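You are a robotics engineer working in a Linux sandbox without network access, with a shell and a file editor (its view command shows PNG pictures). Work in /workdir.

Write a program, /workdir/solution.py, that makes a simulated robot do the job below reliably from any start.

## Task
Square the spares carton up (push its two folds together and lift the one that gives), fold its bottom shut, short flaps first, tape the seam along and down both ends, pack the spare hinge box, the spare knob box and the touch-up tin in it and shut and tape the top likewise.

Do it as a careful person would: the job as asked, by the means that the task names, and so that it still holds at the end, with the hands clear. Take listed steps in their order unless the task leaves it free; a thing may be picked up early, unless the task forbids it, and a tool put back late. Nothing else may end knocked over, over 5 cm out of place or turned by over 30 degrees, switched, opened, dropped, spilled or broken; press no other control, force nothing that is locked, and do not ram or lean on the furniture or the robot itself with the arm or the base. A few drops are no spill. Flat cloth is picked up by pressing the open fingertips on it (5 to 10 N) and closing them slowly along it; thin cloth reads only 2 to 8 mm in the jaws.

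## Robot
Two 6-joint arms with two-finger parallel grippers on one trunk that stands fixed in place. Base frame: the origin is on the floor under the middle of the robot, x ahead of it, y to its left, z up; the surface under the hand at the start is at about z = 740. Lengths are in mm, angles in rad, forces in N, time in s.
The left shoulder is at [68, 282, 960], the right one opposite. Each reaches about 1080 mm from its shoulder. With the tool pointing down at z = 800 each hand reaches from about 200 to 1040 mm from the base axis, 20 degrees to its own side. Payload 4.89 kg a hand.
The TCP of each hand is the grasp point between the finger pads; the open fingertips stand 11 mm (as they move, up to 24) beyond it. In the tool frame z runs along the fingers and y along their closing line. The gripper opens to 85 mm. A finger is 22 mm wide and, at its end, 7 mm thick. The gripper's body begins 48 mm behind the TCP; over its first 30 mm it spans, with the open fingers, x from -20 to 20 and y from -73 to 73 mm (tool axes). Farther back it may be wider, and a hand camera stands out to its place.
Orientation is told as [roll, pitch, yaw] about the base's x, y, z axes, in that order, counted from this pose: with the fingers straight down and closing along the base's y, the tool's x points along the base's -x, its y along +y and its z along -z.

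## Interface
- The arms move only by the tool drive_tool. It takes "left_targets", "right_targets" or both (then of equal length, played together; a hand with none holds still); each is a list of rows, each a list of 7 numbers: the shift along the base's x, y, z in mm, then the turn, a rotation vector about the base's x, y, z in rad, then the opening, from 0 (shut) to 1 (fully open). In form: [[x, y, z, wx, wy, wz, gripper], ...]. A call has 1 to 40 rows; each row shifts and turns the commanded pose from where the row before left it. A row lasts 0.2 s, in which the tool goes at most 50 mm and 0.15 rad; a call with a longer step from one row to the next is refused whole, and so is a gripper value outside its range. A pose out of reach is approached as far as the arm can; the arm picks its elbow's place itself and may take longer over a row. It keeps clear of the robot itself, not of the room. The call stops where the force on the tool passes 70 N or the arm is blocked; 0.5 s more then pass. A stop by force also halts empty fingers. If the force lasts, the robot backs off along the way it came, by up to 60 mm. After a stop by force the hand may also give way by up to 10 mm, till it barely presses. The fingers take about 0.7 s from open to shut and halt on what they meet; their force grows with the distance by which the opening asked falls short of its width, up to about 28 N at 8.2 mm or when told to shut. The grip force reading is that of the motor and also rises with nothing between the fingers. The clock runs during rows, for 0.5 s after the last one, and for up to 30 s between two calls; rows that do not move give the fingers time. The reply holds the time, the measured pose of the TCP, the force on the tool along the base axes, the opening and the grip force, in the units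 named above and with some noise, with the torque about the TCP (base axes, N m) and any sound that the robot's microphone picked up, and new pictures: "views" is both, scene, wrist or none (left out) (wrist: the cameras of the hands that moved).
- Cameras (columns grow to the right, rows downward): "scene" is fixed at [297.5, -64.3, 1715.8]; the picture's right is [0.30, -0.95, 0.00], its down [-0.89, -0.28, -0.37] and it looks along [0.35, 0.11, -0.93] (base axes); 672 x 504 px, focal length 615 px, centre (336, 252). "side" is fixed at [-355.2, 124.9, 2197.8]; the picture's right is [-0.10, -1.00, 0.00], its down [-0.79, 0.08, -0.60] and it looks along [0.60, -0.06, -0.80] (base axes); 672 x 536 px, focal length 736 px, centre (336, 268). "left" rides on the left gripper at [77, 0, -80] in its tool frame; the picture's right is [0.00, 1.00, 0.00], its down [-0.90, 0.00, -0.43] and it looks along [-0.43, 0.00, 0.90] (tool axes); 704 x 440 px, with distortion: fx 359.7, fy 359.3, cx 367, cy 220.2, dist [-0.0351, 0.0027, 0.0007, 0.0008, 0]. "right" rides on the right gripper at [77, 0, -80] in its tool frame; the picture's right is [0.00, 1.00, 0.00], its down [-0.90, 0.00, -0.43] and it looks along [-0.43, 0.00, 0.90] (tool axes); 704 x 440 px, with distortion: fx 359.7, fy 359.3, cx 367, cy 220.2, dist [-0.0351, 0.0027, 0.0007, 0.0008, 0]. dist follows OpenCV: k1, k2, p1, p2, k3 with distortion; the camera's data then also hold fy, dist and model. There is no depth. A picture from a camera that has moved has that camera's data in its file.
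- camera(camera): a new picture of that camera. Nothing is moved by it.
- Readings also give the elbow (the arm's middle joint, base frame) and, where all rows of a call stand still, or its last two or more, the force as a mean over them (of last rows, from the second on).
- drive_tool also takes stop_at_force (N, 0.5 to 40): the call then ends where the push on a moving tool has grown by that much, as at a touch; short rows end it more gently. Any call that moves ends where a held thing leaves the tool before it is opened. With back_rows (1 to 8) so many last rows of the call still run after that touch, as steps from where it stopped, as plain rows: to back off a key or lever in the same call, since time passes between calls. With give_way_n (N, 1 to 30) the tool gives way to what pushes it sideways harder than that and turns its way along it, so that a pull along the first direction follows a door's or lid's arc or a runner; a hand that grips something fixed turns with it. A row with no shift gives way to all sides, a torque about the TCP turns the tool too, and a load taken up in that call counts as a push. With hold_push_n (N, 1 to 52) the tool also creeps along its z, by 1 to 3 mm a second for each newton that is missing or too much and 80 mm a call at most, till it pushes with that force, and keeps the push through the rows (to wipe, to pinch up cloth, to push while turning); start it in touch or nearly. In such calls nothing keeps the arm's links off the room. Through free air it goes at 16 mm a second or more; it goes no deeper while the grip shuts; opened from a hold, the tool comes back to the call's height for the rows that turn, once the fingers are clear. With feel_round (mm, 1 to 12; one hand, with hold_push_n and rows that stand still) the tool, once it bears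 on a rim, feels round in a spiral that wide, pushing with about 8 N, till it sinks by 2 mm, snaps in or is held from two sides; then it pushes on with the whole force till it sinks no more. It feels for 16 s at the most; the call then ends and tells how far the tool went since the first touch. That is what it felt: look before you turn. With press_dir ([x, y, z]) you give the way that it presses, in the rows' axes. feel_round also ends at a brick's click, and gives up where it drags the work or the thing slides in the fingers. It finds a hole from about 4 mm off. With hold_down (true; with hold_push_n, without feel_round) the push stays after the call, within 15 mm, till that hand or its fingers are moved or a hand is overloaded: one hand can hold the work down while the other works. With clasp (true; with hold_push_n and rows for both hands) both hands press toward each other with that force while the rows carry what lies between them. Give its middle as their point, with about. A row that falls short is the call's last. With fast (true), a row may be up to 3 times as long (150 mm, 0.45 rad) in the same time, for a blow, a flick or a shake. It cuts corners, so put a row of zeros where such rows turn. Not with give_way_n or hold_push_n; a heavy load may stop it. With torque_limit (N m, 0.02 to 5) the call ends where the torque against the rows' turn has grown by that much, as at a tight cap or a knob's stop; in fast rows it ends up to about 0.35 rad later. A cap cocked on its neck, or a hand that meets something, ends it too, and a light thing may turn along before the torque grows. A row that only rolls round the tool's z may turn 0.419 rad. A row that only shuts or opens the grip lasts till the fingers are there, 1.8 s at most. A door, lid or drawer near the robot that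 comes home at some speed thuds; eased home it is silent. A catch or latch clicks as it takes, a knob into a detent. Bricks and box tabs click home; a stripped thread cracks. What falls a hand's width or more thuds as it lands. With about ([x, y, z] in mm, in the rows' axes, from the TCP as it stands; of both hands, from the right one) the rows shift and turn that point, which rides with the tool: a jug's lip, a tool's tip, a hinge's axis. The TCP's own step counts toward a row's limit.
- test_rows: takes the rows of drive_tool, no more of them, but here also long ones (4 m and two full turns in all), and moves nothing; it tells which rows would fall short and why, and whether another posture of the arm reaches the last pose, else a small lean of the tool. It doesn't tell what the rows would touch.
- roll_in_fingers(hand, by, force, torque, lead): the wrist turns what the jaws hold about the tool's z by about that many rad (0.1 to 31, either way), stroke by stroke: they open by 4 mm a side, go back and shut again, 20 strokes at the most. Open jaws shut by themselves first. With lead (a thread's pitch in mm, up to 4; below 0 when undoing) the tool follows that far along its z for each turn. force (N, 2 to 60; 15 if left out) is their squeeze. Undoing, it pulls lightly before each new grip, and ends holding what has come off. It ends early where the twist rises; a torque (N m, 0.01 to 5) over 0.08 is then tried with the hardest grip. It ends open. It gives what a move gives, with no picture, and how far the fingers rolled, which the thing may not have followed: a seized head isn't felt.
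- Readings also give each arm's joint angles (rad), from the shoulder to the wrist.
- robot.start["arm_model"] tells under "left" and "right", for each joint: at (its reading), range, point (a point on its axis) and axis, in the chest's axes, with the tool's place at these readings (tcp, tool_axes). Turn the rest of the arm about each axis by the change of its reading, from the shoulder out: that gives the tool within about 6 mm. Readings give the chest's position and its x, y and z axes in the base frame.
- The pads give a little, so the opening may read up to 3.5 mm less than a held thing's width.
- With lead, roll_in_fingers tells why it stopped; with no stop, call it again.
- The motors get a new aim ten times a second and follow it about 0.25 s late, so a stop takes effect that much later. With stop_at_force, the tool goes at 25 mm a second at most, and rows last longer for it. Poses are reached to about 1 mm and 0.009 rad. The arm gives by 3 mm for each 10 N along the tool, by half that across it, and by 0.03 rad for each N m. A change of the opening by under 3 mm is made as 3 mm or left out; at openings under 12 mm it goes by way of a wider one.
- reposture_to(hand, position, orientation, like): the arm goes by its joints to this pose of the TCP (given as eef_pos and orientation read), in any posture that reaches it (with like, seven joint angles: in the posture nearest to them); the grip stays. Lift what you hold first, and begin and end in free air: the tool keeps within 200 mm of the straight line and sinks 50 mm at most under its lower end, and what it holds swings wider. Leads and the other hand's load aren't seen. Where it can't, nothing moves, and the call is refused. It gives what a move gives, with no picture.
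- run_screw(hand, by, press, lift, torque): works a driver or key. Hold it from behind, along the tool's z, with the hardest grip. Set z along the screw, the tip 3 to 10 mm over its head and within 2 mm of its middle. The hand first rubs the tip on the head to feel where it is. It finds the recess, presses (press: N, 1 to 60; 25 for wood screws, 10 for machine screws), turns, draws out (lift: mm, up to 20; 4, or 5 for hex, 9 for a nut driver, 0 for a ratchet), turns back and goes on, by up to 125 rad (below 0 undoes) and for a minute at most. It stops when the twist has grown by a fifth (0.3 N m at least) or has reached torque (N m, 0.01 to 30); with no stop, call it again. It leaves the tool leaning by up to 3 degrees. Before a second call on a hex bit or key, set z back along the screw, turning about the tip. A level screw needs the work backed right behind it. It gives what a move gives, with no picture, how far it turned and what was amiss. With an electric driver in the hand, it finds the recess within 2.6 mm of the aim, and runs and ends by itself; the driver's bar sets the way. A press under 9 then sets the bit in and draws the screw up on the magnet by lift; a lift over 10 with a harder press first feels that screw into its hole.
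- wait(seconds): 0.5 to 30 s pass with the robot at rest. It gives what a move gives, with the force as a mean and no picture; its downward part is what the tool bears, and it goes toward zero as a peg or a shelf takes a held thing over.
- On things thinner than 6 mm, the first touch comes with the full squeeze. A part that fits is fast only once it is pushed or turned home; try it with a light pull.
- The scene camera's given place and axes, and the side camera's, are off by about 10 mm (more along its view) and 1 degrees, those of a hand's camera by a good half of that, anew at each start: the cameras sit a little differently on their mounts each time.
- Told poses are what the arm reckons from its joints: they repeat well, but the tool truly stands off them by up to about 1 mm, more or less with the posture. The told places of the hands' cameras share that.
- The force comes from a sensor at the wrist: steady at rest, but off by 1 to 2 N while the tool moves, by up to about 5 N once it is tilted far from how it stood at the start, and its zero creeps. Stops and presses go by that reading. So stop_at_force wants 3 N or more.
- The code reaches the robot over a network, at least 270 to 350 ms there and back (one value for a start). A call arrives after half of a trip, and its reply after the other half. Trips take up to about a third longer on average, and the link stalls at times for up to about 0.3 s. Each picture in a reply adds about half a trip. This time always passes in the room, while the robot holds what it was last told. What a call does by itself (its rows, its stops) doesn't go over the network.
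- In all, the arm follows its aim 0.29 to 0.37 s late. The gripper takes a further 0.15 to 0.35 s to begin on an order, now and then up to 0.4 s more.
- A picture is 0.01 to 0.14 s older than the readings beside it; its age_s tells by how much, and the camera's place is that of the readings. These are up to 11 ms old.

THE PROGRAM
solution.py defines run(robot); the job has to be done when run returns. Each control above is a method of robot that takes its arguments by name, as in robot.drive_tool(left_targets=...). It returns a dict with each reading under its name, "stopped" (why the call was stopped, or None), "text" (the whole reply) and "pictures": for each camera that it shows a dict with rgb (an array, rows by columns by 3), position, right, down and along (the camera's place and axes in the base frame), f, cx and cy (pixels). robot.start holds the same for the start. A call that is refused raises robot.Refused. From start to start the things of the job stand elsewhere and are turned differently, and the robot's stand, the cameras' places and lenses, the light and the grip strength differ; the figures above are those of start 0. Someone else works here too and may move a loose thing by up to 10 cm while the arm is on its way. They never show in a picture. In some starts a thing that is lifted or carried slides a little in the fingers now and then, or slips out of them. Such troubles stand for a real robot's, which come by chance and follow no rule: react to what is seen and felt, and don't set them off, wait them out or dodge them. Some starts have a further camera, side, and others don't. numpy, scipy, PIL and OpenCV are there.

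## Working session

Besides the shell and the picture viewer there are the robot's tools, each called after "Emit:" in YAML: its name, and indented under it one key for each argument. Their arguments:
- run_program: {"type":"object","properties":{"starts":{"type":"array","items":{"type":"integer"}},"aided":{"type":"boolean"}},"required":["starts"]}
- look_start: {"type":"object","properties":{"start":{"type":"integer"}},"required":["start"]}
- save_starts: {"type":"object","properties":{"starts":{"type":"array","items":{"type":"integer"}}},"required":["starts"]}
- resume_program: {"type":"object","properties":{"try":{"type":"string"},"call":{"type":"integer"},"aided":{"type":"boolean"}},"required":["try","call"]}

Start 0 reads:
time_s: 0.0
left_eef_pos: [552.5, 315.2, 1076.9]
left_orientation: [0.0, 0.0, 0.0]
left_contact_force: [0.0, 0.0, 0.0]
left_torque: [0.0, 0.0, 0.0]
left_width: 85.2
left_grip_force: 0.1
left_joint angles: [-0.059, -0.003, 0.0, 1.742, 1.74, 1.571, -0.059]
left_elbow: [59.2, 413.1, 1385.1]
right_eef_pos: [681.3, -273.3, 988.9]
right_orientation: [0.0, 0.0, 0.0]
right_contact_force: [0.0, 0.0, 0.0]
right_torque: [0.0, 0.0, 0.0]
right_width: 85.2
right_grip_force: 0.1
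right_joint angles: [0.021, 0.368, 0.0, 1.529, 1.897, 1.571, 0.021]
right_elbow: [213.0, -409.9, 1356.9]
chest position: [0.1, 0.0, 960.1]
chest axes: [[1.0, 0.0, 0.0], [0.0, 1.0, 0.0], [0.0, 0.0, 1.0]]
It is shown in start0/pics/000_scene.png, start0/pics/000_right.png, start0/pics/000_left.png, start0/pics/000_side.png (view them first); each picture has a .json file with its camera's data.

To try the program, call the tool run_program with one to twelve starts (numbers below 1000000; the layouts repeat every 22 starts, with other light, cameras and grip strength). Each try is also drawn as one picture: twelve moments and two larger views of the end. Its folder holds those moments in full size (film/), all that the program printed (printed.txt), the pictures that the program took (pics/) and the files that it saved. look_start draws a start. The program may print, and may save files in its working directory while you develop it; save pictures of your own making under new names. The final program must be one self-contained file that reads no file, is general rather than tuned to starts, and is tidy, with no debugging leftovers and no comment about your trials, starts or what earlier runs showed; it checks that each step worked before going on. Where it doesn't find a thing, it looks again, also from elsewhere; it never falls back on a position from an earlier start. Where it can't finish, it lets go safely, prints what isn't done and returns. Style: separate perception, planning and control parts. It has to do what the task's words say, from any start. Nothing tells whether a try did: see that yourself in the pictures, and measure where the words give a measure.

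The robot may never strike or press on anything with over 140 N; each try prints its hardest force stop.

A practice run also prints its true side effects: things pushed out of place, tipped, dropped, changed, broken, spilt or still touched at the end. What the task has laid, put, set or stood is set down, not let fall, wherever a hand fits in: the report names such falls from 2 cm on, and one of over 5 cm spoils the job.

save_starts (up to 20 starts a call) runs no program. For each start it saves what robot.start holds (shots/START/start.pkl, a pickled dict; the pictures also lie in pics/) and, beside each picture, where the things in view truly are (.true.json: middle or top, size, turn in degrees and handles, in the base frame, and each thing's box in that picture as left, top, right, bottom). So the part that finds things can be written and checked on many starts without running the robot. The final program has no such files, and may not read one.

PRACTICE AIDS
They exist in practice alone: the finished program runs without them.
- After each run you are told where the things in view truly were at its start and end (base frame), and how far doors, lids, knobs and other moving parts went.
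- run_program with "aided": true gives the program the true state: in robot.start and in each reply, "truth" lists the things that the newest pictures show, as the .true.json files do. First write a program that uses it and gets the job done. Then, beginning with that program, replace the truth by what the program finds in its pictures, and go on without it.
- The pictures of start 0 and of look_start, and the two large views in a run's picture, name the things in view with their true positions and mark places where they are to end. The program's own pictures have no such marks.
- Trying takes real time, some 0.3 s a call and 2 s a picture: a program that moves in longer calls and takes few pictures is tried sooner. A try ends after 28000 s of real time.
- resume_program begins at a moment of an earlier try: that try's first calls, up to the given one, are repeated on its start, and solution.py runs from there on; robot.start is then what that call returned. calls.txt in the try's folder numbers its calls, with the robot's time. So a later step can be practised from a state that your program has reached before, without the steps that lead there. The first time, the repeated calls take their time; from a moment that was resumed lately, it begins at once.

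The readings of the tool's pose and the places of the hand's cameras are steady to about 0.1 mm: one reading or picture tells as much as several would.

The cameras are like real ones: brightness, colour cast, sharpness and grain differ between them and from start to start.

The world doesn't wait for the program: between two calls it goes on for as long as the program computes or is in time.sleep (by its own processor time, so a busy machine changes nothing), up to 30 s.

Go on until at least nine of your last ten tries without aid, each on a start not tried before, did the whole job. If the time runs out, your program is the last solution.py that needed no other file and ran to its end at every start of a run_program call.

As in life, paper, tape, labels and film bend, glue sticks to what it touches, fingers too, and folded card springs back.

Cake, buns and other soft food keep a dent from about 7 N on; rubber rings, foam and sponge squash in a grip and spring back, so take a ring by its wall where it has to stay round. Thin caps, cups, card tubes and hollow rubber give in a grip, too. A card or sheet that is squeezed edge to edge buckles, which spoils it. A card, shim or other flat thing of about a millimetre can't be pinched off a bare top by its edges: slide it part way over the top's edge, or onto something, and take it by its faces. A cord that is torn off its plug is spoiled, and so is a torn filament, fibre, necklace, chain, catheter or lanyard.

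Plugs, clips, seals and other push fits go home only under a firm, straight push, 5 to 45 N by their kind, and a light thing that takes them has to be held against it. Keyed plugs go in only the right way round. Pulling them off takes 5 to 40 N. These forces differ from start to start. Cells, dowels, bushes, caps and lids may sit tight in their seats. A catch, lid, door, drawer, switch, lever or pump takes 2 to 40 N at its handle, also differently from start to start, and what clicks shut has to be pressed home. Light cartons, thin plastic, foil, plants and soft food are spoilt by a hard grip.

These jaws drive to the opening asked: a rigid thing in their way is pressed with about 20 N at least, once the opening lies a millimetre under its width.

```bash
cd /workdir; ls -laR . | head -50; nproc; free -g; python3 -c "import sys; print(sys.version)"; pip list 2>/dev/null | head -50
```

```text
.:
total 16
drwxr-xr-x  4 agent agent 4096 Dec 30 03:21 .
drwxr-xr-x 22 root  root  4096 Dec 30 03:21 ..
drwxr-xr-x  2 agent agent 4096 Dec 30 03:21 pics
drwxr-xr-x  3 agent agent 4096 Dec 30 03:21 start0

./pics:
total 8
drwxr-xr-x 2 agent agent 4096 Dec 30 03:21 .
drwxr-xr-x 4 agent agent 4096 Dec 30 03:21 ..

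./start0:
total 12
drwxr-xr-x 3 agent agent 4096 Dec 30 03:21 .
drwxr-xr-x 4 agent agent 4096 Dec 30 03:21 ..
drwxr-xr-x 2 agent agent 4096 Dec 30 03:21 pics

./start0/pics:
total 1924
drwxr-xr-x 2 agent agent   4096 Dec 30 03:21 .
drwxr-xr-x 3 agent agent   4096 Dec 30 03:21 ..
-rw-r--r-- 1 agent agent    273 Jan  1  1970 000_left.json
-rw-r--r-- 1 agent agent 390054 Jan  1  1970 000_left.png
-rw-r--r-- 1 agent agent    270 Jan  1  1970 000_right.json
-rw-r--r-- 1 agent agent 426388 Jan  1  1970 000_right.png
-rw-r--r-- 1 agent agent    193 Jan  1  1970 000_scene.json
-rw-r--r-- 1 agent agent 548811 Jan  1  1970 000_scene.png
-rw-r--r-- 1 agent agent    198 Jan  1  1970 000_side.json
-rw-r--r-- 1 agent agent 572894 Jan  1  1970 000_side.png
2
               total        used        free      shared  buff/cache   available
Mem:               3           0           3           0           0           3
Swap:              0           0           0
3.13.15 (main, Aug  5 2026, 12:25:43) [GCC 15.3.0]
```

View /workdir/start0/pics/000_scene.png

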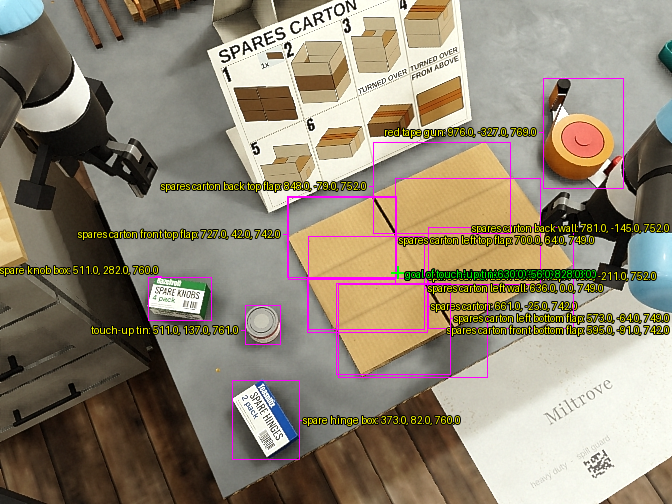

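View /workdir/start0/pics/000_side.png

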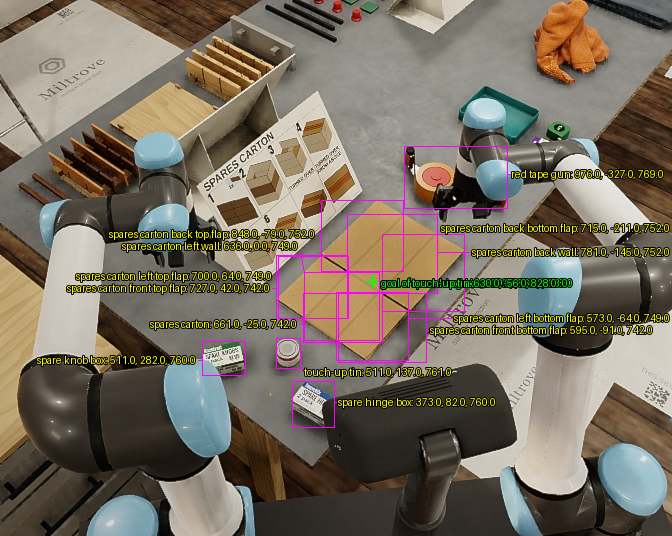

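View /workdir/start0/pics/000_left.png

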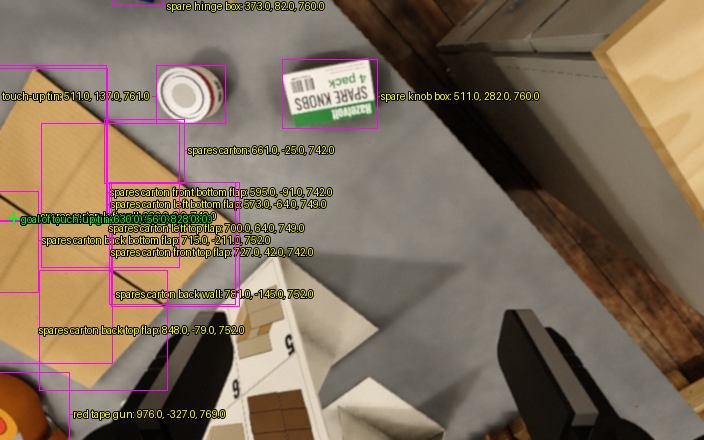

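View /workdir/start0/pics/000_right.png

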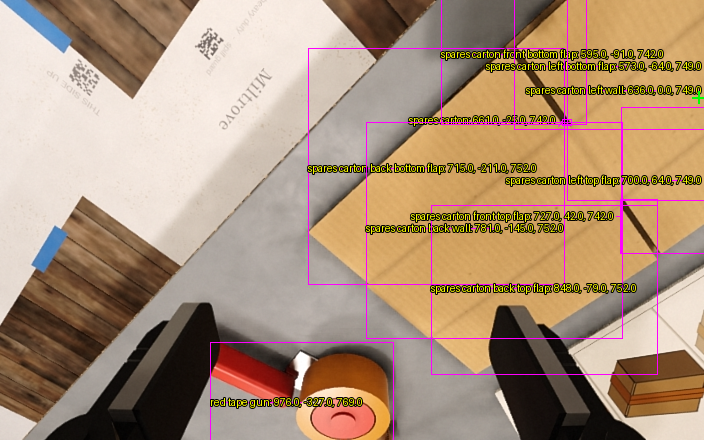

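Emit:
save_starts:
  starts: [0,1,2,3,4,5,6,7,8,9,10,11,12,13,14,15,16,17,18,19]

```text
shots/0: start.pkl, pics/000_scene.true.json, pics/000_right.true.json, pics/000_left.true.json, pics/000_side.true.json
shots/1: start.pkl, pics/000_scene.true.json, pics/000_right.true.json, pics/000_left.true.json, pics/000_side.true.json
shots/2: start.pkl, pics/000_scene.true.json, pics/000_right.true.json, pics/000_left.true.json, pics/000_side.true.json
shots/3: start.pkl, pics/000_scene.true.json, pics/000_right.true.json, pics/000_left.true.json, pics/000_side.true.json
shots/4: start.pkl, pics/000_scene.true.json, pics/000_right.true.json, pics/000_left.true.json, pics/000_side.true.json
shots/5: start.pkl, pics/000_scene.true.json, pics/000_right.true.json, pics/000_left.true.json, pics/000_side.true.json
shots/6: start.pkl, pics/000_scene.true.json, pics/000_right.true.json, pics/000_left.true.json, pics/000_side.true.json
shots/7: start.pkl, pics/000_scene.true.json, pics/000_right.true.json, pics/000_left.true.json, pics/000_side.true.json
shots/8: start.pkl, pics/000_scene.true.json, pics/000_right.true.json, pics/000_left.true.json, pics/000_side.true.json
shots/9: start.pkl, pics/000_scene.true.json, pics/000_right.true.json, pics/000_left.true.json, pics/000_side.true.json
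shots/10: start.pkl, pics/000_scene.true.json, pics/000_right.true.json, pics/000_left.true.json, pics/000_side.true.json
shots/11: start.pkl, pics/000_scene.true.json, pics/000_right.true.json, pics/000_left.true.json, pics/000_side.true.json
shots/12: start.pkl, pics/000_scene.true.json, pics/000_right.true.json, pics/000_left.true.json, pics/000_side.true.json
shots/13: start.pkl, pics/000_scene.true.json, pics/000_right.true.json, pics/000_left.true.json, pics/000_side.true.json
shots/14: start.pkl, pics/000_scene.true.json, pics/000_right.true.json, pics/000_left.true.json, pics/000_side.true.json
shots/15: start.pkl, pics/000_scene.true.json, pics/000_right.true.json, pics/000_left.true.json, pics/000_side.true.json
shots/16: start.pkl, pics/000_scene.true.json, pics/000_right.true.json, pics/000_left.true.json, pics/000_side.true.json
shots/17: start.pkl, pics/000_scene.true.json, pics/000_right.true.json, pics/000_left.true.json, pics/000_side.true.json
shots/18: start.pkl, pics/000_scene.true.json, pics/000_right.true.json, pics/000_left.true.json, pics/000_side.true.json
shots/19: start.pkl, pics/000_scene.true.json, pics/000_right.true.json, pics/000_left.true.json, pics/000_side.true.json
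```

```bash
cd /workdir; ls -R shots | head -40; cat start0/pics/*.json; python3 -c "
import numpy, scipy, cv2, PIL
print(numpy.__version__, scipy.__version__, cv2.__version__, PIL.__version__)"; python3 -c "import mujoco" ; python3 -c "import matplotlib"; which gcc g++
```

```text
shots:
0
1
10
11
12
13
14
15
16
17
18
19
2
3
4
5
6
7
8
9

shots/0:
pics
start.pkl

shots/0/pics:
000_left.json
000_left.png
000_left.true.json
000_right.json
000_right.png
000_right.true.json
000_scene.json
000_scene.png
000_scene.true.json
000_side.json
000_side.png
000_side.true.json

{"position": [475.6, 315.2, 1156.6], "right": [-0.0012, 1.0, -0.0016], "down": [0.9026, 0.0018, 0.4306], "along": [0.4306, -0.0009, -0.9026], "f": 359.7, "cx": 367.0, "cy": 220.2, "fy": 359.3, "dist": [-0.0351, 0.0027, 0.0007, 0.0008, 0], "model": "radial", "age_s": 0.086}{"position": [604.8, -272.9, 1069.2], "right": [-0.0001, 1.0, -0.0013], "down": [0.9028, 0.0006, 0.43], "along": [0.43, -0.0011, -0.9028], "f": 359.7, "cx": 367.0, "cy": 220.2, "fy": 359.3, "dist": [-0.0351, 0.0027, 0.0007, 0.0008, 0], "model": "radial", "age_s": 0.084}{"position": [297.5, -64.3, 1715.8], "right": [0.301, -0.9536, 0.0], "down": [-0.8856, -0.2795, -0.371], "along": [0.3538, 0.1117, -0.9286], "f": 615.2, "cx": 336.0, "cy": 252.0, "age_s": 0.08}{"position": [-355.2, 124.9, 2197.8], "right": [-0.0978, -0.9952, 0.0], "down": [-0.7928, 0.0779, -0.6045], "along": [0.6016, -0.0591, -0.7966], "f": 736.3, "cx": 336.0, "cy": 268.0, "age_s": 0.102}2.3.5 1.16.1 4.12.0 12.3.0Traceback (most recent call last):
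  File "<string>", line 1, in <module>
    import matplotlib
ModuleNotFoundError: No module named 'matplotlib'
which: no gcc in (/usr/local/sbin:/usr/local/bin:/usr/sbin:/usr/bin:/sbin:/bin)
which: no g++ in (/usr/local/sbin:/usr/local/bin:/usr/sbin:/usr/bin:/sbin:/bin)
```

```bash
cd /workdir; cat shots/0/pics/000_scene.true.json; echo; python3 -c "
import pickle
d=pickle.load(open('shots/0/start.pkl','rb'))
for k,v in d.items():
    if k=='pictures':
        for c,p in v.items(): print(c,{a:(b if a!='rgb' else b.shape) for a,b in p.items()})
    else: print(k,':',v)
"; python3 -c "import mujoco; print(mujoco.__version__)"
```

```text
{"time_s": 0.0, "things": [{"name": "spares carton", "centre": [661.0, -25.0, 742.0], "size": [240.0, 101.0, 4.0], "yaw": -45.0, "tilt": 0, "foot_top_z": [740.0, 743.0], "box": [307, 278, 427, 332]}, {"name": "spare hinge box", "centre": [373.0, 82.0, 760.0], "size": [100.0, 54.0, 40.0], "yaw": -129.0, "tilt": 0, "foot_top_z": [740.0, 780.0], "box": [232, 380, 299, 459]}, {"name": "spares carton inside", "top": [630.0, -56.0, 828.0], "size": [228.0, 158.0], "yaw": -45.0}, {"name": "spare knob box", "centre": [511.0, 282.0, 760.0], "size": [85.0, 52.0, 40.0], "yaw": -81.0, "tilt": 0, "foot_top_z": [740.0, 780.0], "box": [148, 277, 211, 320]}, {"name": "touch-up tin", "centre": [511.0, 137.0, 761.0], "size": [52.0, 52.0, 42.0], "yaw": 68.0, "tilt": 0, "foot_top_z": [740.0, 782.0], "box": [245, 305, 280, 344]}, {"name": "spares carton back bottom flap", "centre": [715.0, -211.0, 752.0], "handles": [[718.0, -263.0, 752.0]], "moves": "turns", "axis": [0.71, -0.71, 0.0], "pivot": [745.0, -181.0, 752.0], "now": 0.0, "shut_open": [90.0, 0.0], "box": [428, 227, 573, 328]}, {"name": "spares carton back wall", "centre": [781.0, -145.0, 752.0], "moves":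 "turns", "axis": [-0.71, -0.71, 0.0], "pivot": [866.0, -230.0, 750.0], "now": 178.0, "shut_open": [90.0, 0.0], "box": [395, 178, 540, 284]}, {"name": "spares carton front bottom flap", "centre": [595.0, -91.0, 742.0], "handles": [[543.0, -88.0, 742.0]], "moves": "turns", "axis": [-0.71, 0.71, 0.0], "pivot": [625.0, -61.0, 742.0], "now": 0.0, "shut_open": [90.0, 0.0], "box": [338, 284, 487, 377]}, {"name": "spares carton left bottom flap", "centre": [573.0, -64.0, 749.0], "handles": [[567.0, -107.0, 750.0]], "moves": "turns", "axis": [0.71, -0.71, 0.03], "pivot": [603.0, -33.0, 749.0], "now": 0.0, "shut_open": [90.0, 0.0], "box": [336, 283, 450, 374]}, {"name": "spares carton back top flap", "centre": [848.0, -79.0, 752.0], "handles": [[872.0, -54.0, 752.0]], "moves": "turns", "axis": [-0.71, 0.71, 0.0], "pivot": [817.0, -109.0, 752.0], "now": 0.0, "shut_open": [90.0, 0.0], "box": [373, 142, 510, 233]}, {"name": "spares carton left wall", "centre": [636.0, 0.0, 749.0], "moves": "turns", "axis": [-0.71, -0.71, 0.0], "pivot": [696.0, -60.0, 750.0], "now": 2.0, "shut_open": [90.0, 0.0], "box": [308, 236, 424, 329]}, {"name": "red tape gun", "centre": [976.0, -327.0, 769.0], "size": [307.0, 125.0, 58.0], "yaw": 55.0, "tilt": 0, "foot_top_z": [740.0, 798.0], "handles": [[936.0, -413.0, 769.0]], "box": [543, 78, 623, 188]}, {"name": "spares carton front top flap", "centre": [727.0, 42.0, 742.0], "handles": [[752.0, 66.0, 742.0]], "moves": "turns", "axis": [0.71, -0.71, 0.0], "pivot": [697.0, 11.0, 742.0], "now": 0.0, "shut_open": [90.0, 0.0], "box": [287, 196, 396, 277]}, {"name": "spares carton left top flap", "centre": [700.0, 64.0, 749.0], "handles": [[724.0, 88.0, 749.0]], "moves": "turns", "axis": [-0.71, 0.71, -0.03], "pivot": [669.0, 33.0, 749.0], "now": 0.0, "shut_open":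 [90.0, 0.0], "box": [288, 197, 395, 279]}]}
stopped : None
text : time_s: 0.0
left_eef_pos: [552.5, 315.2, 1076.9]
left_orientation: [0.0, 0.0, 0.0]
left_contact_force: [0.0, 0.0, 0.0]
left_torque: [0.0, 0.0, 0.0]
left_width: 85.2
left_grip_force: 0.1
left_joint angles: [-0.059, -0.003, 0.0, 1.742, 1.74, 1.571, -0.059]
left_elbow: [59.2, 413.1, 1385.1]
right_eef_pos: [681.3, -273.3, 988.9]
right_orientation: [0.0, 0.0, 0.0]
right_contact_force: [0.0, 0.0, 0.0]
right_torque: [0.0, 0.0, 0.0]
right_width: 85.2
right_grip_force: 0.1
right_joint angles: [0.021, 0.368, 0.0, 1.529, 1.897, 1.571, 0.021]
right_elbow: [213.0, -409.9, 1356.9]
chest position: [0.1, 0.0, 960.1]
chest axes: [[1.0, 0.0, 0.0], [0.0, 1.0, 0.0], [0.0, 0.0, 1.0]]
time_s : 0.0
left_eef_pos : [552.5, 315.2, 1076.9]
left_orientation : [0.0, 0.0, 0.0]
left_contact_force : [0.0, 0.0, 0.0]
left_torque : [0.0, 0.0, 0.0]
left_width : 85.2
left_grip_force : 0.1
left_joint angles : [-0.059, -0.003, 0.0, 1.742, 1.74, 1.571, -0.059]
left_elbow : [59.2, 413.1, 1385.1]
right_eef_pos : [681.3, -273.3, 988.9]
right_orientation : [0.0, 0.0, 0.0]
right_contact_force : [0.0, 0.0, 0.0]
right_torque : [0.0, 0.0, 0.0]
right_width : 85.2
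right_grip_force : 0.1
right_joint angles : [0.021, 0.368, 0.0, 1.529, 1.897, 1.571, 0.021]
right_elbow : [213.0, -409.9, 1356.9]
chest position : [0.1, 0.0, 960.1]
chest axes : [[1.0, 0.0, 0.0], [0.0, 1.0, 0.0], [0.0, 0.0, 1.0]]
scene {'position': array([ 297.5,  -64.3, 1715.8]), 'right': array([ 0.301 , -0.9536,  0.    ]), 'down': array([-0.8856, -0.2795, -0.371 ]), 'along': array([ 0.3538,  0.1117, -0.9286]), 'f': 615.2, 'cx': 336.0, 'cy': 252.0, 'age_s': 0.08, 'rgb': (504, 672, 3)}
right {'position': array([ 604.8, -272.9, 1069.2]), 'right': array([-1.0e-04,  1.0e+00, -1.3e-03]), 'down': array([9.028e-01, 6.000e-04, 4.300e-01]), 'along': array([ 0.43  , -0.0011, -0.9028]), 'f': 359.7, 'cx': 367.0, 'cy': 220.2, 'fy': 359.3, 'dist': array([-0.0351,  0.0027,  0.0007,  0.0008,  0.    ]), 'model': 'radial', 'age_s': 0.084, 'rgb': (440, 704, 3)}
left {'position': array([ 475.6,  315.2, 1156.6]), 'right': array([-0.0012,  1.    , -0.0016]), 'down': array([0.9026, 0.0018, 0.4306]), 'along': array([ 4.306e-01, -9.000e-04, -9.026e-01]), 'f': 359.7, 'cx': 367.0, 'cy': 220.2, 'fy': 359.3, 'dist': array([-0.0351,  0.0027,  0.0007,  0.0008,  0.    ]), 'model': 'radial', 'age_s': 0.086, 'rgb': (440, 704, 3)}
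side {'position': array([-355.2,  124.9, 2197.8]), 'right': array([-0.0978, -0.9952,  0.    ]), 'down': array([-0.7928,  0.0779, -0.6045]), 'along': array([ 0.6016, -0.0591, -0.7966]), 'f': 736.3, 'cx': 336.0, 'cy': 268.0, 'age_s': 0.102, 'rgb': (536, 672, 3)}
arm_model : {'left': {'at': [-0.05969, -0.00297, 0.0, 1.74254, 1.73974, 1.57027, -0.05969], 'range': [[-2.96706, 2.96706], [-1.65806, 1.95477], [0.0, 0.0], [0.03491, 2.86234], [-1.15192, 4.76475], [-2.96706, 2.96706], [-3.05433, 3.05433]], 'point': [[60.0, 420.0, 0.0], [68.2, 282.2, 0.0], [68.2, 282.2, 0.0], [59.2, 412.9, 425.0], [444.9, 436.0, 359.1], [452.5, 309.2, 359.1], [552.3, 315.1, 259.1]], 'axis': [[0.0, 0.0, -1.0], [-0.0597, 0.9982, 0.0], [0.0, 0.0, 0.0], [-0.0597, 0.9982, 0.0], [0.0597, -0.9982, 0.0], [0.9982, 0.0597, 0.0], [-0.0001, 0.0005, 1.0]], 'slides': [False, False, False, False, False, False, False], 'tcp': [552.3, 315.1, 117.1], 'tool_axes': [[-1.0, -0.0001, -0.0001], [-0.0001, 1.0, -0.0005], [0.0001, -0.0005, -1.0]]}, 'right': {'at': [0.02059, 0.36826, 0.0, 1.52856, 1.89665, 1.57132, 0.02129], 'range': [[-2.96706, 2.96706], [-1.65806, 1.95477], [0.0, 0.0], [0.03491, 2.86234], [-1.15192, 4.76475], [-2.96706, 2.96706], [-3.05433, 3.05433]], 'point': [[60.0, -420.0, 0.0], [57.2, -282.0, 0.0], [57.2, -282.0, 0.0], [212.8, -409.9, 396.5], [584.1, -402.2, 271.0], [581.5, -275.3, 271.0], [681.5, -273.3, 170.9]], 'axis': [[0.0, 0.0, 1.0], [-0.0205, 0.9998, 0.0], [0.0, 0.0, 0.0], [-0.0205, 0.9998, 0.0], [0.0205, -0.9998, 0.0], [-0.9998, -0.0205, 0.0002], [-0.0002, -0.0005, -1.0]], 'slides': [False, False, False, False, False, False, False], 'tcp': [681.4, -273.3, 28.9], 'tool_axes': [[-1.0, 0.0009, 0.0002], [0.0009, 1.0, -0.0005], [-0.0002, -0.0005, -1.0]]}}
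3.10.0
```

View /workdir/shots/0/pics/000_scene.png

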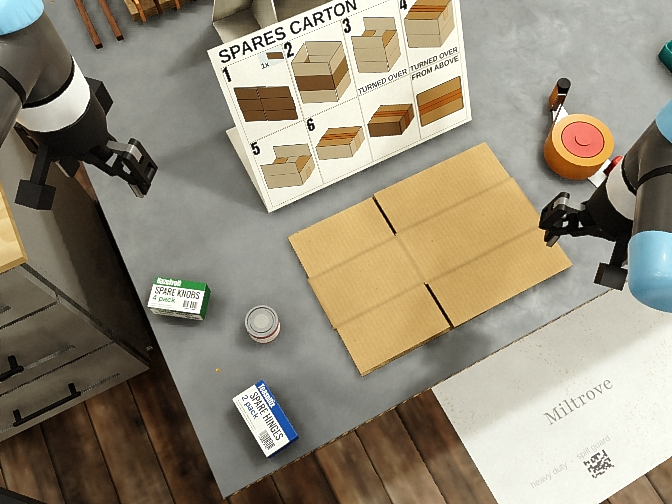

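Emit:
save_starts:
  starts: [20,21,22,23,24,25,26,27,28,29,30,31,32,33,34,35,36,37,38,39]

```text
shots/20: start.pkl, pics/000_scene.true.json, pics/000_right.true.json, pics/000_left.true.json, pics/000_side.true.json
shots/21: start.pkl, pics/000_scene.true.json, pics/000_right.true.json, pics/000_left.true.json, pics/000_side.true.json
shots/22: start.pkl, pics/000_scene.true.json, pics/000_right.true.json, pics/000_left.true.json, pics/000_side.true.json
shots/23: start.pkl, pics/000_scene.true.json, pics/000_right.true.json, pics/000_left.true.json, pics/000_side.true.json
shots/24: start.pkl, pics/000_scene.true.json, pics/000_right.true.json, pics/000_left.true.json, pics/000_side.true.json
shots/25: start.pkl, pics/000_scene.true.json, pics/000_right.true.json, pics/000_left.true.json, pics/000_side.true.json
shots/26: start.pkl, pics/000_scene.true.json, pics/000_right.true.json, pics/000_left.true.json, pics/000_side.true.json
shots/27: start.pkl, pics/000_scene.true.json, pics/000_right.true.json, pics/000_left.true.json, pics/000_side.true.json
shots/28: start.pkl, pics/000_scene.true.json, pics/000_right.true.json, pics/000_left.true.json, pics/000_side.true.json
shots/29: start.pkl, pics/000_scene.true.json, pics/000_right.true.json, pics/000_left.true.json, pics/000_side.true.json
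shots/30: start.pkl, pics/000_scene.true.json, pics/000_right.true.json, pics/000_left.true.json, pics/000_side.true.json
shots/31: start.pkl, pics/000_scene.true.json, pics/000_right.true.json, pics/000_left.true.json, pics/000_side.true.json
shots/32: start.pkl, pics/000_scene.true.json, pics/000_right.true.json, pics/000_left.true.json, pics/000_side.true.json
shots/33: start.pkl, pics/000_scene.true.json, pics/000_right.true.json, pics/000_left.true.json, pics/000_side.true.json
shots/34: start.pkl, pics/000_scene.true.json, pics/000_right.true.json, pics/000_left.true.json, pics/000_side.true.json
shots/35: start.pkl, pics/000_scene.true.json, pics/000_right.true.json, pics/000_left.true.json, pics/000_side.true.json
shots/36: start.pkl, pics/000_scene.true.json, pics/000_right.true.json, pics/000_left.true.json, pics/000_side.true.json
shots/37: start.pkl, pics/000_scene.true.json, pics/000_right.true.json, pics/000_left.true.json, pics/000_side.true.json
shots/38: start.pkl, pics/000_scene.true.json, pics/000_right.true.json, pics/000_left.true.json, pics/000_side.true.json
shots/39: start.pkl, pics/000_scene.true.json, pics/000_right.true.json, pics/000_left.true.json, pics/000_side.true.json
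```

```bash
cd /workdir; mkdir -p v; cat > montage.py <<'E'
import sys, cv2, numpy as np
def montage(files, out, cols=3, scale=1.0, labels=None):
    ims=[]
    for i,f in enumerate(files):
        im=cv2.imread(f) if isinstance(f,str) else f
        if im is None: continue
        im=cv2.resize(im,None,fx=scale,fy=scale,interpolation=cv2.INTER_AREA if scale<1 else cv2.INTER_CUBIC)
        lab=labels[i] if labels else (f[-28:] if isinstance(f,str) else str(i))
        cv2.putText(im,lab,(4,16),cv2.FONT_HERSHEY_SIMPLEX,0.5,(0,0,0),3); cv2.putText(im,lab,(4,16),cv2.FONT_HERSHEY_SIMPLEX,0.5,(0,255,255),1)
        ims.append(im)
    h=max(i.shape[0] for i in ims); w=max(i.shape[1] for i in ims)
    rows=(len(ims)+cols-1)//cols
    M=np.zeros((rows*h,cols*w,3),np.uint8)
    for k,im in enumerate(ims):
        M[k//cols*h:k//cols*h+im.shape[0],k%cols*w:k%cols*w+im.shape[1]]=im
    cv2.imwrite(out,M)
if __name__=='__main__':
    montage(sys.argv[4:],sys.argv[1],int(sys.argv[2]),float(sys.argv[3]))
E
python3 montage.py v/m1.png 4 0.72 $(for i in $(seq 0 11); do echo shots/$i/pics/000_scene.png; done)
python3 montage.py v/m2.png 4 0.72 $(for i in $(seq 12 23); do echo shots/$i/pics/000_scene.png; done)
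python3 - <<'E'
import json,glob
for s in range(40):
    T={}
    for f in glob.glob(f'shots/{s}/pics/*.true.json'):
        for t in json.load(open(f))['things']: T[t['name']]=t
    print(s, 'side' if glob.glob(f'shots/{s}/pics/*side.png') else '    ', end=' ')
    for n,t in sorted(T.items()):
        if 'size' in t: print('|',n[-9:],[int(x) for x in t.get('centre',t.get('top'))],[int(x) for x in t['size']],int(t['yaw']),end=' ')
    print()
E
```

```text
0 side |  tape gun [976, -327, 769] [307, 125, 58] 55 | hinge box [373, 82, 760] [100, 54, 40] -129 |  knob box [511, 282, 760] [85, 52, 40] -81 | es carton [661, -25, 742] [240, 101, 4] -45 | on inside [630, -56, 828] [228, 158] -45 | ch-up tin [511, 137, 761] [52, 52, 42] 68 
1 side | n leaflet [881, -20, 873] [420, 193, 265] -51 | hinge box [403, -35, 760] [100, 54, 40] 111 |  knob box [539, 54, 760] [85, 52, 40] -95 | es carton [646, -179, 742] [240, 101, 4] -53 | on inside [610, -206, 828] [228, 158] -53 | ch-up tin [512, 180, 761] [52, 52, 42] -64 
2 side | hinge box [523, -9, 760] [100, 54, 40] -38 |  knob box [616, 71, 760] [85, 52, 40] 77 | es carton [687, -130, 742] [240, 101, 4] -31 | on inside [664, -168, 828] [228, 158] -31 | ch-up tin [519, 134, 761] [52, 52, 42] -81 
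3 side | n leaflet [882, -36, 873] [420, 193, 265] -41 | hinge box [544, 25, 760] [100, 54, 40] 167 |  knob box [535, -149, 760] [85, 52, 40] 44 | es carton [670, -300, 742] [240, 101, 4] -45 | on inside [639, -332, 828] [228, 158] -45 | ch-up tin [621, 141, 761] [52, 52, 42] -90 
4 side | n leaflet [961, -57, 873] [420, 193, 265] -45 | hinge box [491, -148, 760] [100, 54, 40] 142 |  knob box [450, 24, 760] [85, 52, 40] 103 | es carton [696, -202, 742] [240, 101, 4] -45 | on inside [665, -233, 828] [228, 158] -45 | ch-up tin [611, -47, 761] [52, 52, 42] -93 
5 side | hinge box [477, -70, 760] [100, 54, 40] 45 |  knob box [566, 0, 760] [85, 52, 40] -49 | es carton [705, -119, 742] [240, 101, 4] -41 | on inside [676, -152, 828] [228, 158] -41 | ch-up tin [616, 100, 761] [52, 52, 42] -163 
6 side | hinge box [476, 32, 760] [100, 54, 40] -77 |  knob box [616, 238, 760] [85, 52, 40] 131 | es carton [646, -124, 742] [240, 101, 4] -23 | on inside [629, -165, 828] [228, 158] -23 | ch-up tin [740, 105, 761] [52, 52, 42] 163 
7 side | n leaflet [918, 128, 873] [420, 193, 265] -45 | hinge box [429, 63, 760] [100, 54, 40] 24 |  knob box [543, 98, 760] [85, 52, 40] -50 | es carton [718, -85, 742] [240, 101, 4] -66 | on inside [678, -103, 828] [228, 158] -66 | ch-up tin [552, 228, 761] [52, 52, 42] -160 
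8 side | hinge box [530, 52, 760] [100, 54, 40] -56 |  knob box [651, 81, 760] [85, 52, 40] -147 | es carton [732, -95, 742] [240, 101, 4] -45 | on inside [700, -127, 828] [228, 158] -45 | ch-up tin [402, 2, 761] [52, 52, 42] -128 
9 side | hinge box [441, -56, 760] [100, 54, 40] -58 |  knob box [584, 102, 760] [85, 52, 40] -138 | es carton [716, -197, 742] [240, 101, 4] -33 | on inside [692, -234, 828] [228, 158] -33 | ch-up tin [586, -25, 761] [52, 52, 42] 19 
10 side | n leaflet [951, 38, 873] [420, 193, 265] -52 | hinge box [398, -10, 760] [100, 54, 40] -178 |  knob box [488, -85, 760] [85, 52, 40] -174 | es carton [739, -117, 742] [240, 101, 4] -64 | on inside [699, -137, 828] [228, 158] -64 | ch-up tin [607, 209, 761] [52, 52, 42] -160 
11 side | n leaflet [925, 49, 873] [420, 193, 265] -45 |  tape gun [976, -397, 769] [307, 125, 58] 55 | hinge box [368, -16, 760] [100, 54, 40] 152 |  knob box [409, 112, 760] [85, 52, 40] 24 | es carton [661, -95, 742] [240, 101, 4] -45 | on inside [630, -127, 828] [228, 158] -45 | ch-up tin [564, 195, 761] [52, 52, 42] 140 
12 side | hinge box [656, 209, 760] [100, 54, 40] 153 |  knob box [605, 52, 760] [85, 52, 40] 60 | es carton [755, -87, 742] [240, 101, 4] -56 | on inside [718, -113, 828] [228, 158] -56 | ch-up tin [750, 133, 761] [52, 52, 42] -92 
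13 side | hinge box [470, -30, 760] [100, 54, 40] 130 |  knob box [610, 214, 760] [85, 52, 40] -135 | es carton [732, -95, 742] [240, 101, 4] -45 | on inside [700, -127, 828] [228, 158] -45 | ch-up tin [599, 45, 761] [52, 52, 42] -177 
14 side | hinge box [509, 17, 760] [100, 54, 40] -177 |  knob box [567, 205, 760] [85, 52, 40] 119 | es carton [691, -179, 742] [240, 101, 4] -33 | on inside [667, -217, 828] [228, 158] -33 | ch-up tin [642, 76, 761] [52, 52, 42] 158 
15 side | hinge box [750, 135, 760] [100, 54, 40] 69 |  knob box [529, 77, 760] [85, 52, 40] 148 | es carton [780, -153, 742] [240, 101, 4] -60 | on inside [742, -176, 828] [228, 158] -60 | ch-up tin [592, -27, 761] [52, 52, 42] -39 
16 side | hinge box [527, -114, 760] [100, 54, 40] 103 |  knob box [607, -5, 760] [85, 52, 40] 142 | es carton [721, -267, 742] [240, 101, 4] -45 | on inside [690, -299, 828] [228, 158] -45 | ch-up tin [728, 52, 761] [52, 52, 42] 46 
17 side | hinge box [539, -69, 760] [100, 54, 40] 27 |  knob box [619, 11, 760] [85, 52, 40] 145 | es carton [767, -131, 742] [240, 101, 4] -45 | on inside [736, -162, 828] [228, 158] -45 | ch-up tin [629, 192, 761] [52, 52, 42] -15 
18 side | hinge box [687, 110, 760] [100, 54, 40] -47 |  knob box [541, 41, 760] [85, 52, 40] -96 | es carton [679, -196, 742] [240, 101, 4] -38 | on inside [652, -231, 828] [228, 158] -38 | ch-up tin [466, -71, 761] [52, 52, 42] 45 
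19 side | hinge box [559, -52, 760] [100, 54, 40] 135 |  knob box [613, 51, 760] [85, 52, 40] -45 | es carton [725, -196, 742] [240, 101, 4] -31 | on inside [703, -234, 828] [228, 158] -31 | ch-up tin [799, 3, 761] [52, 52, 42] -61 
20 side | hinge box [428, -64, 760] [100, 54, 40] -6 |  knob box [487, 101, 760] [85, 52, 40] 45 | es carton [713, -145, 742] [240, 101, 4] -59 | on inside [675, -168, 828] [228, 158] -59 | ch-up tin [627, 162, 761] [52, 52, 42] 69 
21 side | n leaflet [987, 94, 873] [420, 193, 265] -41 | hinge box [542, -15, 760] [100, 54, 40] 33 |  knob box [586, 193, 760] [85, 52, 40] 154 | es carton [781, -109, 742] [240, 101, 4] -45 | on inside [750, -141, 828] [228, 158] -45 | ch-up tin [669, 122, 761] [52, 52, 42] -83 
22 side | n leaflet [925, 119, 873] [420, 193, 265] -45 | hinge box [373, 82, 760] [100, 54, 40] -129 |  knob box [511, 282, 760] [85, 52, 40] -81 | es carton [661, -25, 742] [240, 101, 4] -45 | on inside [630, -56, 828] [228, 158] -45 | ch-up tin [511, 137, 761] [52, 52, 42] 68 
23 side | n leaflet [881, -20, 873] [420, 193, 265] -51 | hinge box [403, -35, 760] [100, 54, 40] 111 |  knob box [539, 54, 760] [85, 52, 40] -95 | es carton [646, -179, 742] [240, 101, 4] -53 | on inside [610, -206, 828] [228, 158] -53 | ch-up tin [512, 180, 761] [52, 52, 42] -64 
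24 side | n leaflet [946, 19, 873] [420, 193, 265] -41 |  tape gun [1011, -433, 769] [307, 125, 58] 55 | hinge box [523, -9, 760] [100, 54, 40] -38 |  knob box [616, 71, 760] [85, 52, 40] 77 | es carton [687, -130, 742] [240, 101, 4] -31 | on inside [664, -168, 828] [228, 158] -31 | ch-up tin [519, 134, 761] [52, 52, 42] -81 
25 side | hinge box [544, 25, 760] [100, 54, 40] 167 |  knob box [535, -149, 760] [85, 52, 40] 44 | es carton [670, -300, 742] [240, 101, 4] -45 | on inside [639, -332, 828] [228, 158] -45 | ch-up tin [621, 141, 761] [52, 52, 42] -90 
26 side | n leaflet [961, -57, 873] [420, 193, 265] -45 | hinge box [491, -148, 760] [100, 54, 40] 142 |  knob box [450, 24, 760] [85, 52, 40] 103 | es carton [696, -202, 742] [240, 101, 4] -45 | on inside [665, -233, 828] [228, 158] -45 | ch-up tin [611, -47, 761] [52, 52, 42] -93 
27 side | hinge box [477, -70, 760] [100, 54, 40] 45 |  knob box [566, 0, 760] [85, 52, 40] -49 | es carton [705, -119, 742] [240, 101, 4] -41 | on inside [676, -152, 828] [228, 158] -41 | ch-up tin [616, 100, 761] [52, 52, 42] -163 
28 side | hinge box [476, 32, 760] [100, 54, 40] -77 |  knob box [616, 238, 760] [85, 52, 40] 131 | es carton [646, -124, 742] [240, 101, 4] -23 | on inside [629, -165, 828] [228, 158] -23 | ch-up tin [740, 105, 761] [52, 52, 42] 163 
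29 side | n leaflet [918, 128, 873] [420, 193, 265] -45 | hinge box [429, 63, 760] [100, 54, 40] 24 |  knob box [543, 98, 760] [85, 52, 40] -50 | es carton [718, -85, 742] [240, 101, 4] -66 | on inside [678, -103, 828] [228, 158] -66 | ch-up tin [552, 228, 761] [52, 52, 42] -160 
30 side |  tape gun [1047, -397, 769] [307, 125, 58] 55 | hinge box [530, 52, 760] [100, 54, 40] -56 |  knob box [651, 81, 760] [85, 52, 40] -147 | es carton [732, -95, 742] [240, 101, 4] -45 | on inside [700, -127, 828] [228, 158] -45 | ch-up tin [402, 2, 761] [52, 52, 42] -128 
31 side | hinge box [441, -56, 760] [100, 54, 40] -58 |  knob box [584, 102, 760] [85, 52, 40] -138 | es carton [716, -197, 742] [240, 101, 4] -33 | on inside [692, -234, 828] [228, 158] -33 | ch-up tin [586, -25, 761] [52, 52, 42] 19 
32 side | n leaflet [951, 38, 873] [420, 193, 265] -52 | hinge box [398, -10, 760] [100, 54, 40] -178 |  knob box [488, -85, 760] [85, 52, 40] -174 | es carton [739, -117, 742] [240, 101, 4] -64 | on inside [699, -137, 828] [228, 158] -64 | ch-up tin [607, 209, 761] [52, 52, 42] -160 
33 side | n leaflet [925, 49, 873] [420, 193, 265] -45 | hinge box [368, -16, 760] [100, 54, 40] 152 |  knob box [409, 112, 760] [85, 52, 40] 24 | es carton [661, -95, 742] [240, 101, 4] -45 | on inside [630, -127, 828] [228, 158] -45 | ch-up tin [564, 195, 761] [52, 52, 42] 140 
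34 side | hinge box [656, 209, 760] [100, 54, 40] 153 |  knob box [605, 52, 760] [85, 52, 40] 60 | es carton [755, -87, 742] [240, 101, 4] -56 | on inside [718, -113, 828] [228, 158] -56 | ch-up tin [750, 133, 761] [52, 52, 42] -92 
35 side | hinge box [470, -30, 760] [100, 54, 40] 130 |  knob box [610, 214, 760] [85, 52, 40] -135 | es carton [732, -95, 742] [240, 101, 4] -45 | on inside [700, -127, 828] [228, 158] -45 | ch-up tin [599, 45, 761] [52, 52, 42] -177 
36 side | hinge box [509, 17, 760] [100, 54, 40] -177 |  knob box [567, 205, 760] [85, 52, 40] 119 | es carton [691, -179, 742] [240, 101, 4] -33 | on inside [667, -217, 828] [228, 158] -33 | ch-up tin [642, 76, 761] [52, 52, 42] 158 
37 side | hinge box [750, 135, 760] [100, 54, 40] 69 |  knob box [529, 77, 760] [85, 52, 40] 148 | es carton [780, -153, 742] [240, 101, 4] -60 | on inside [742, -176, 828] [228, 158] -60 | ch-up tin [592, -27, 761] [52, 52, 42] -39 
38 side | hinge box [527, -114, 760] [100, 54, 40] 103 |  knob box [607, -5, 760] [85, 52, 40] 142 | es carton [721, -267, 742] [240, 101, 4] -45 | on inside [690, -299, 828] [228, 158] -45 | ch-up tin [728, 52, 761] [52, 52, 42] 46 
39 side | hinge box [539, -69, 760] [100, 54, 40] 27 |  knob box [619, 11, 760] [85, 52, 40] 145 | es carton [767, -131, 742] [240, 101, 4] -45 | on inside [736, -162, 828] [228, 158] -45 | ch-up tin [629, 192, 761] [52, 52, 42] -15 
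```

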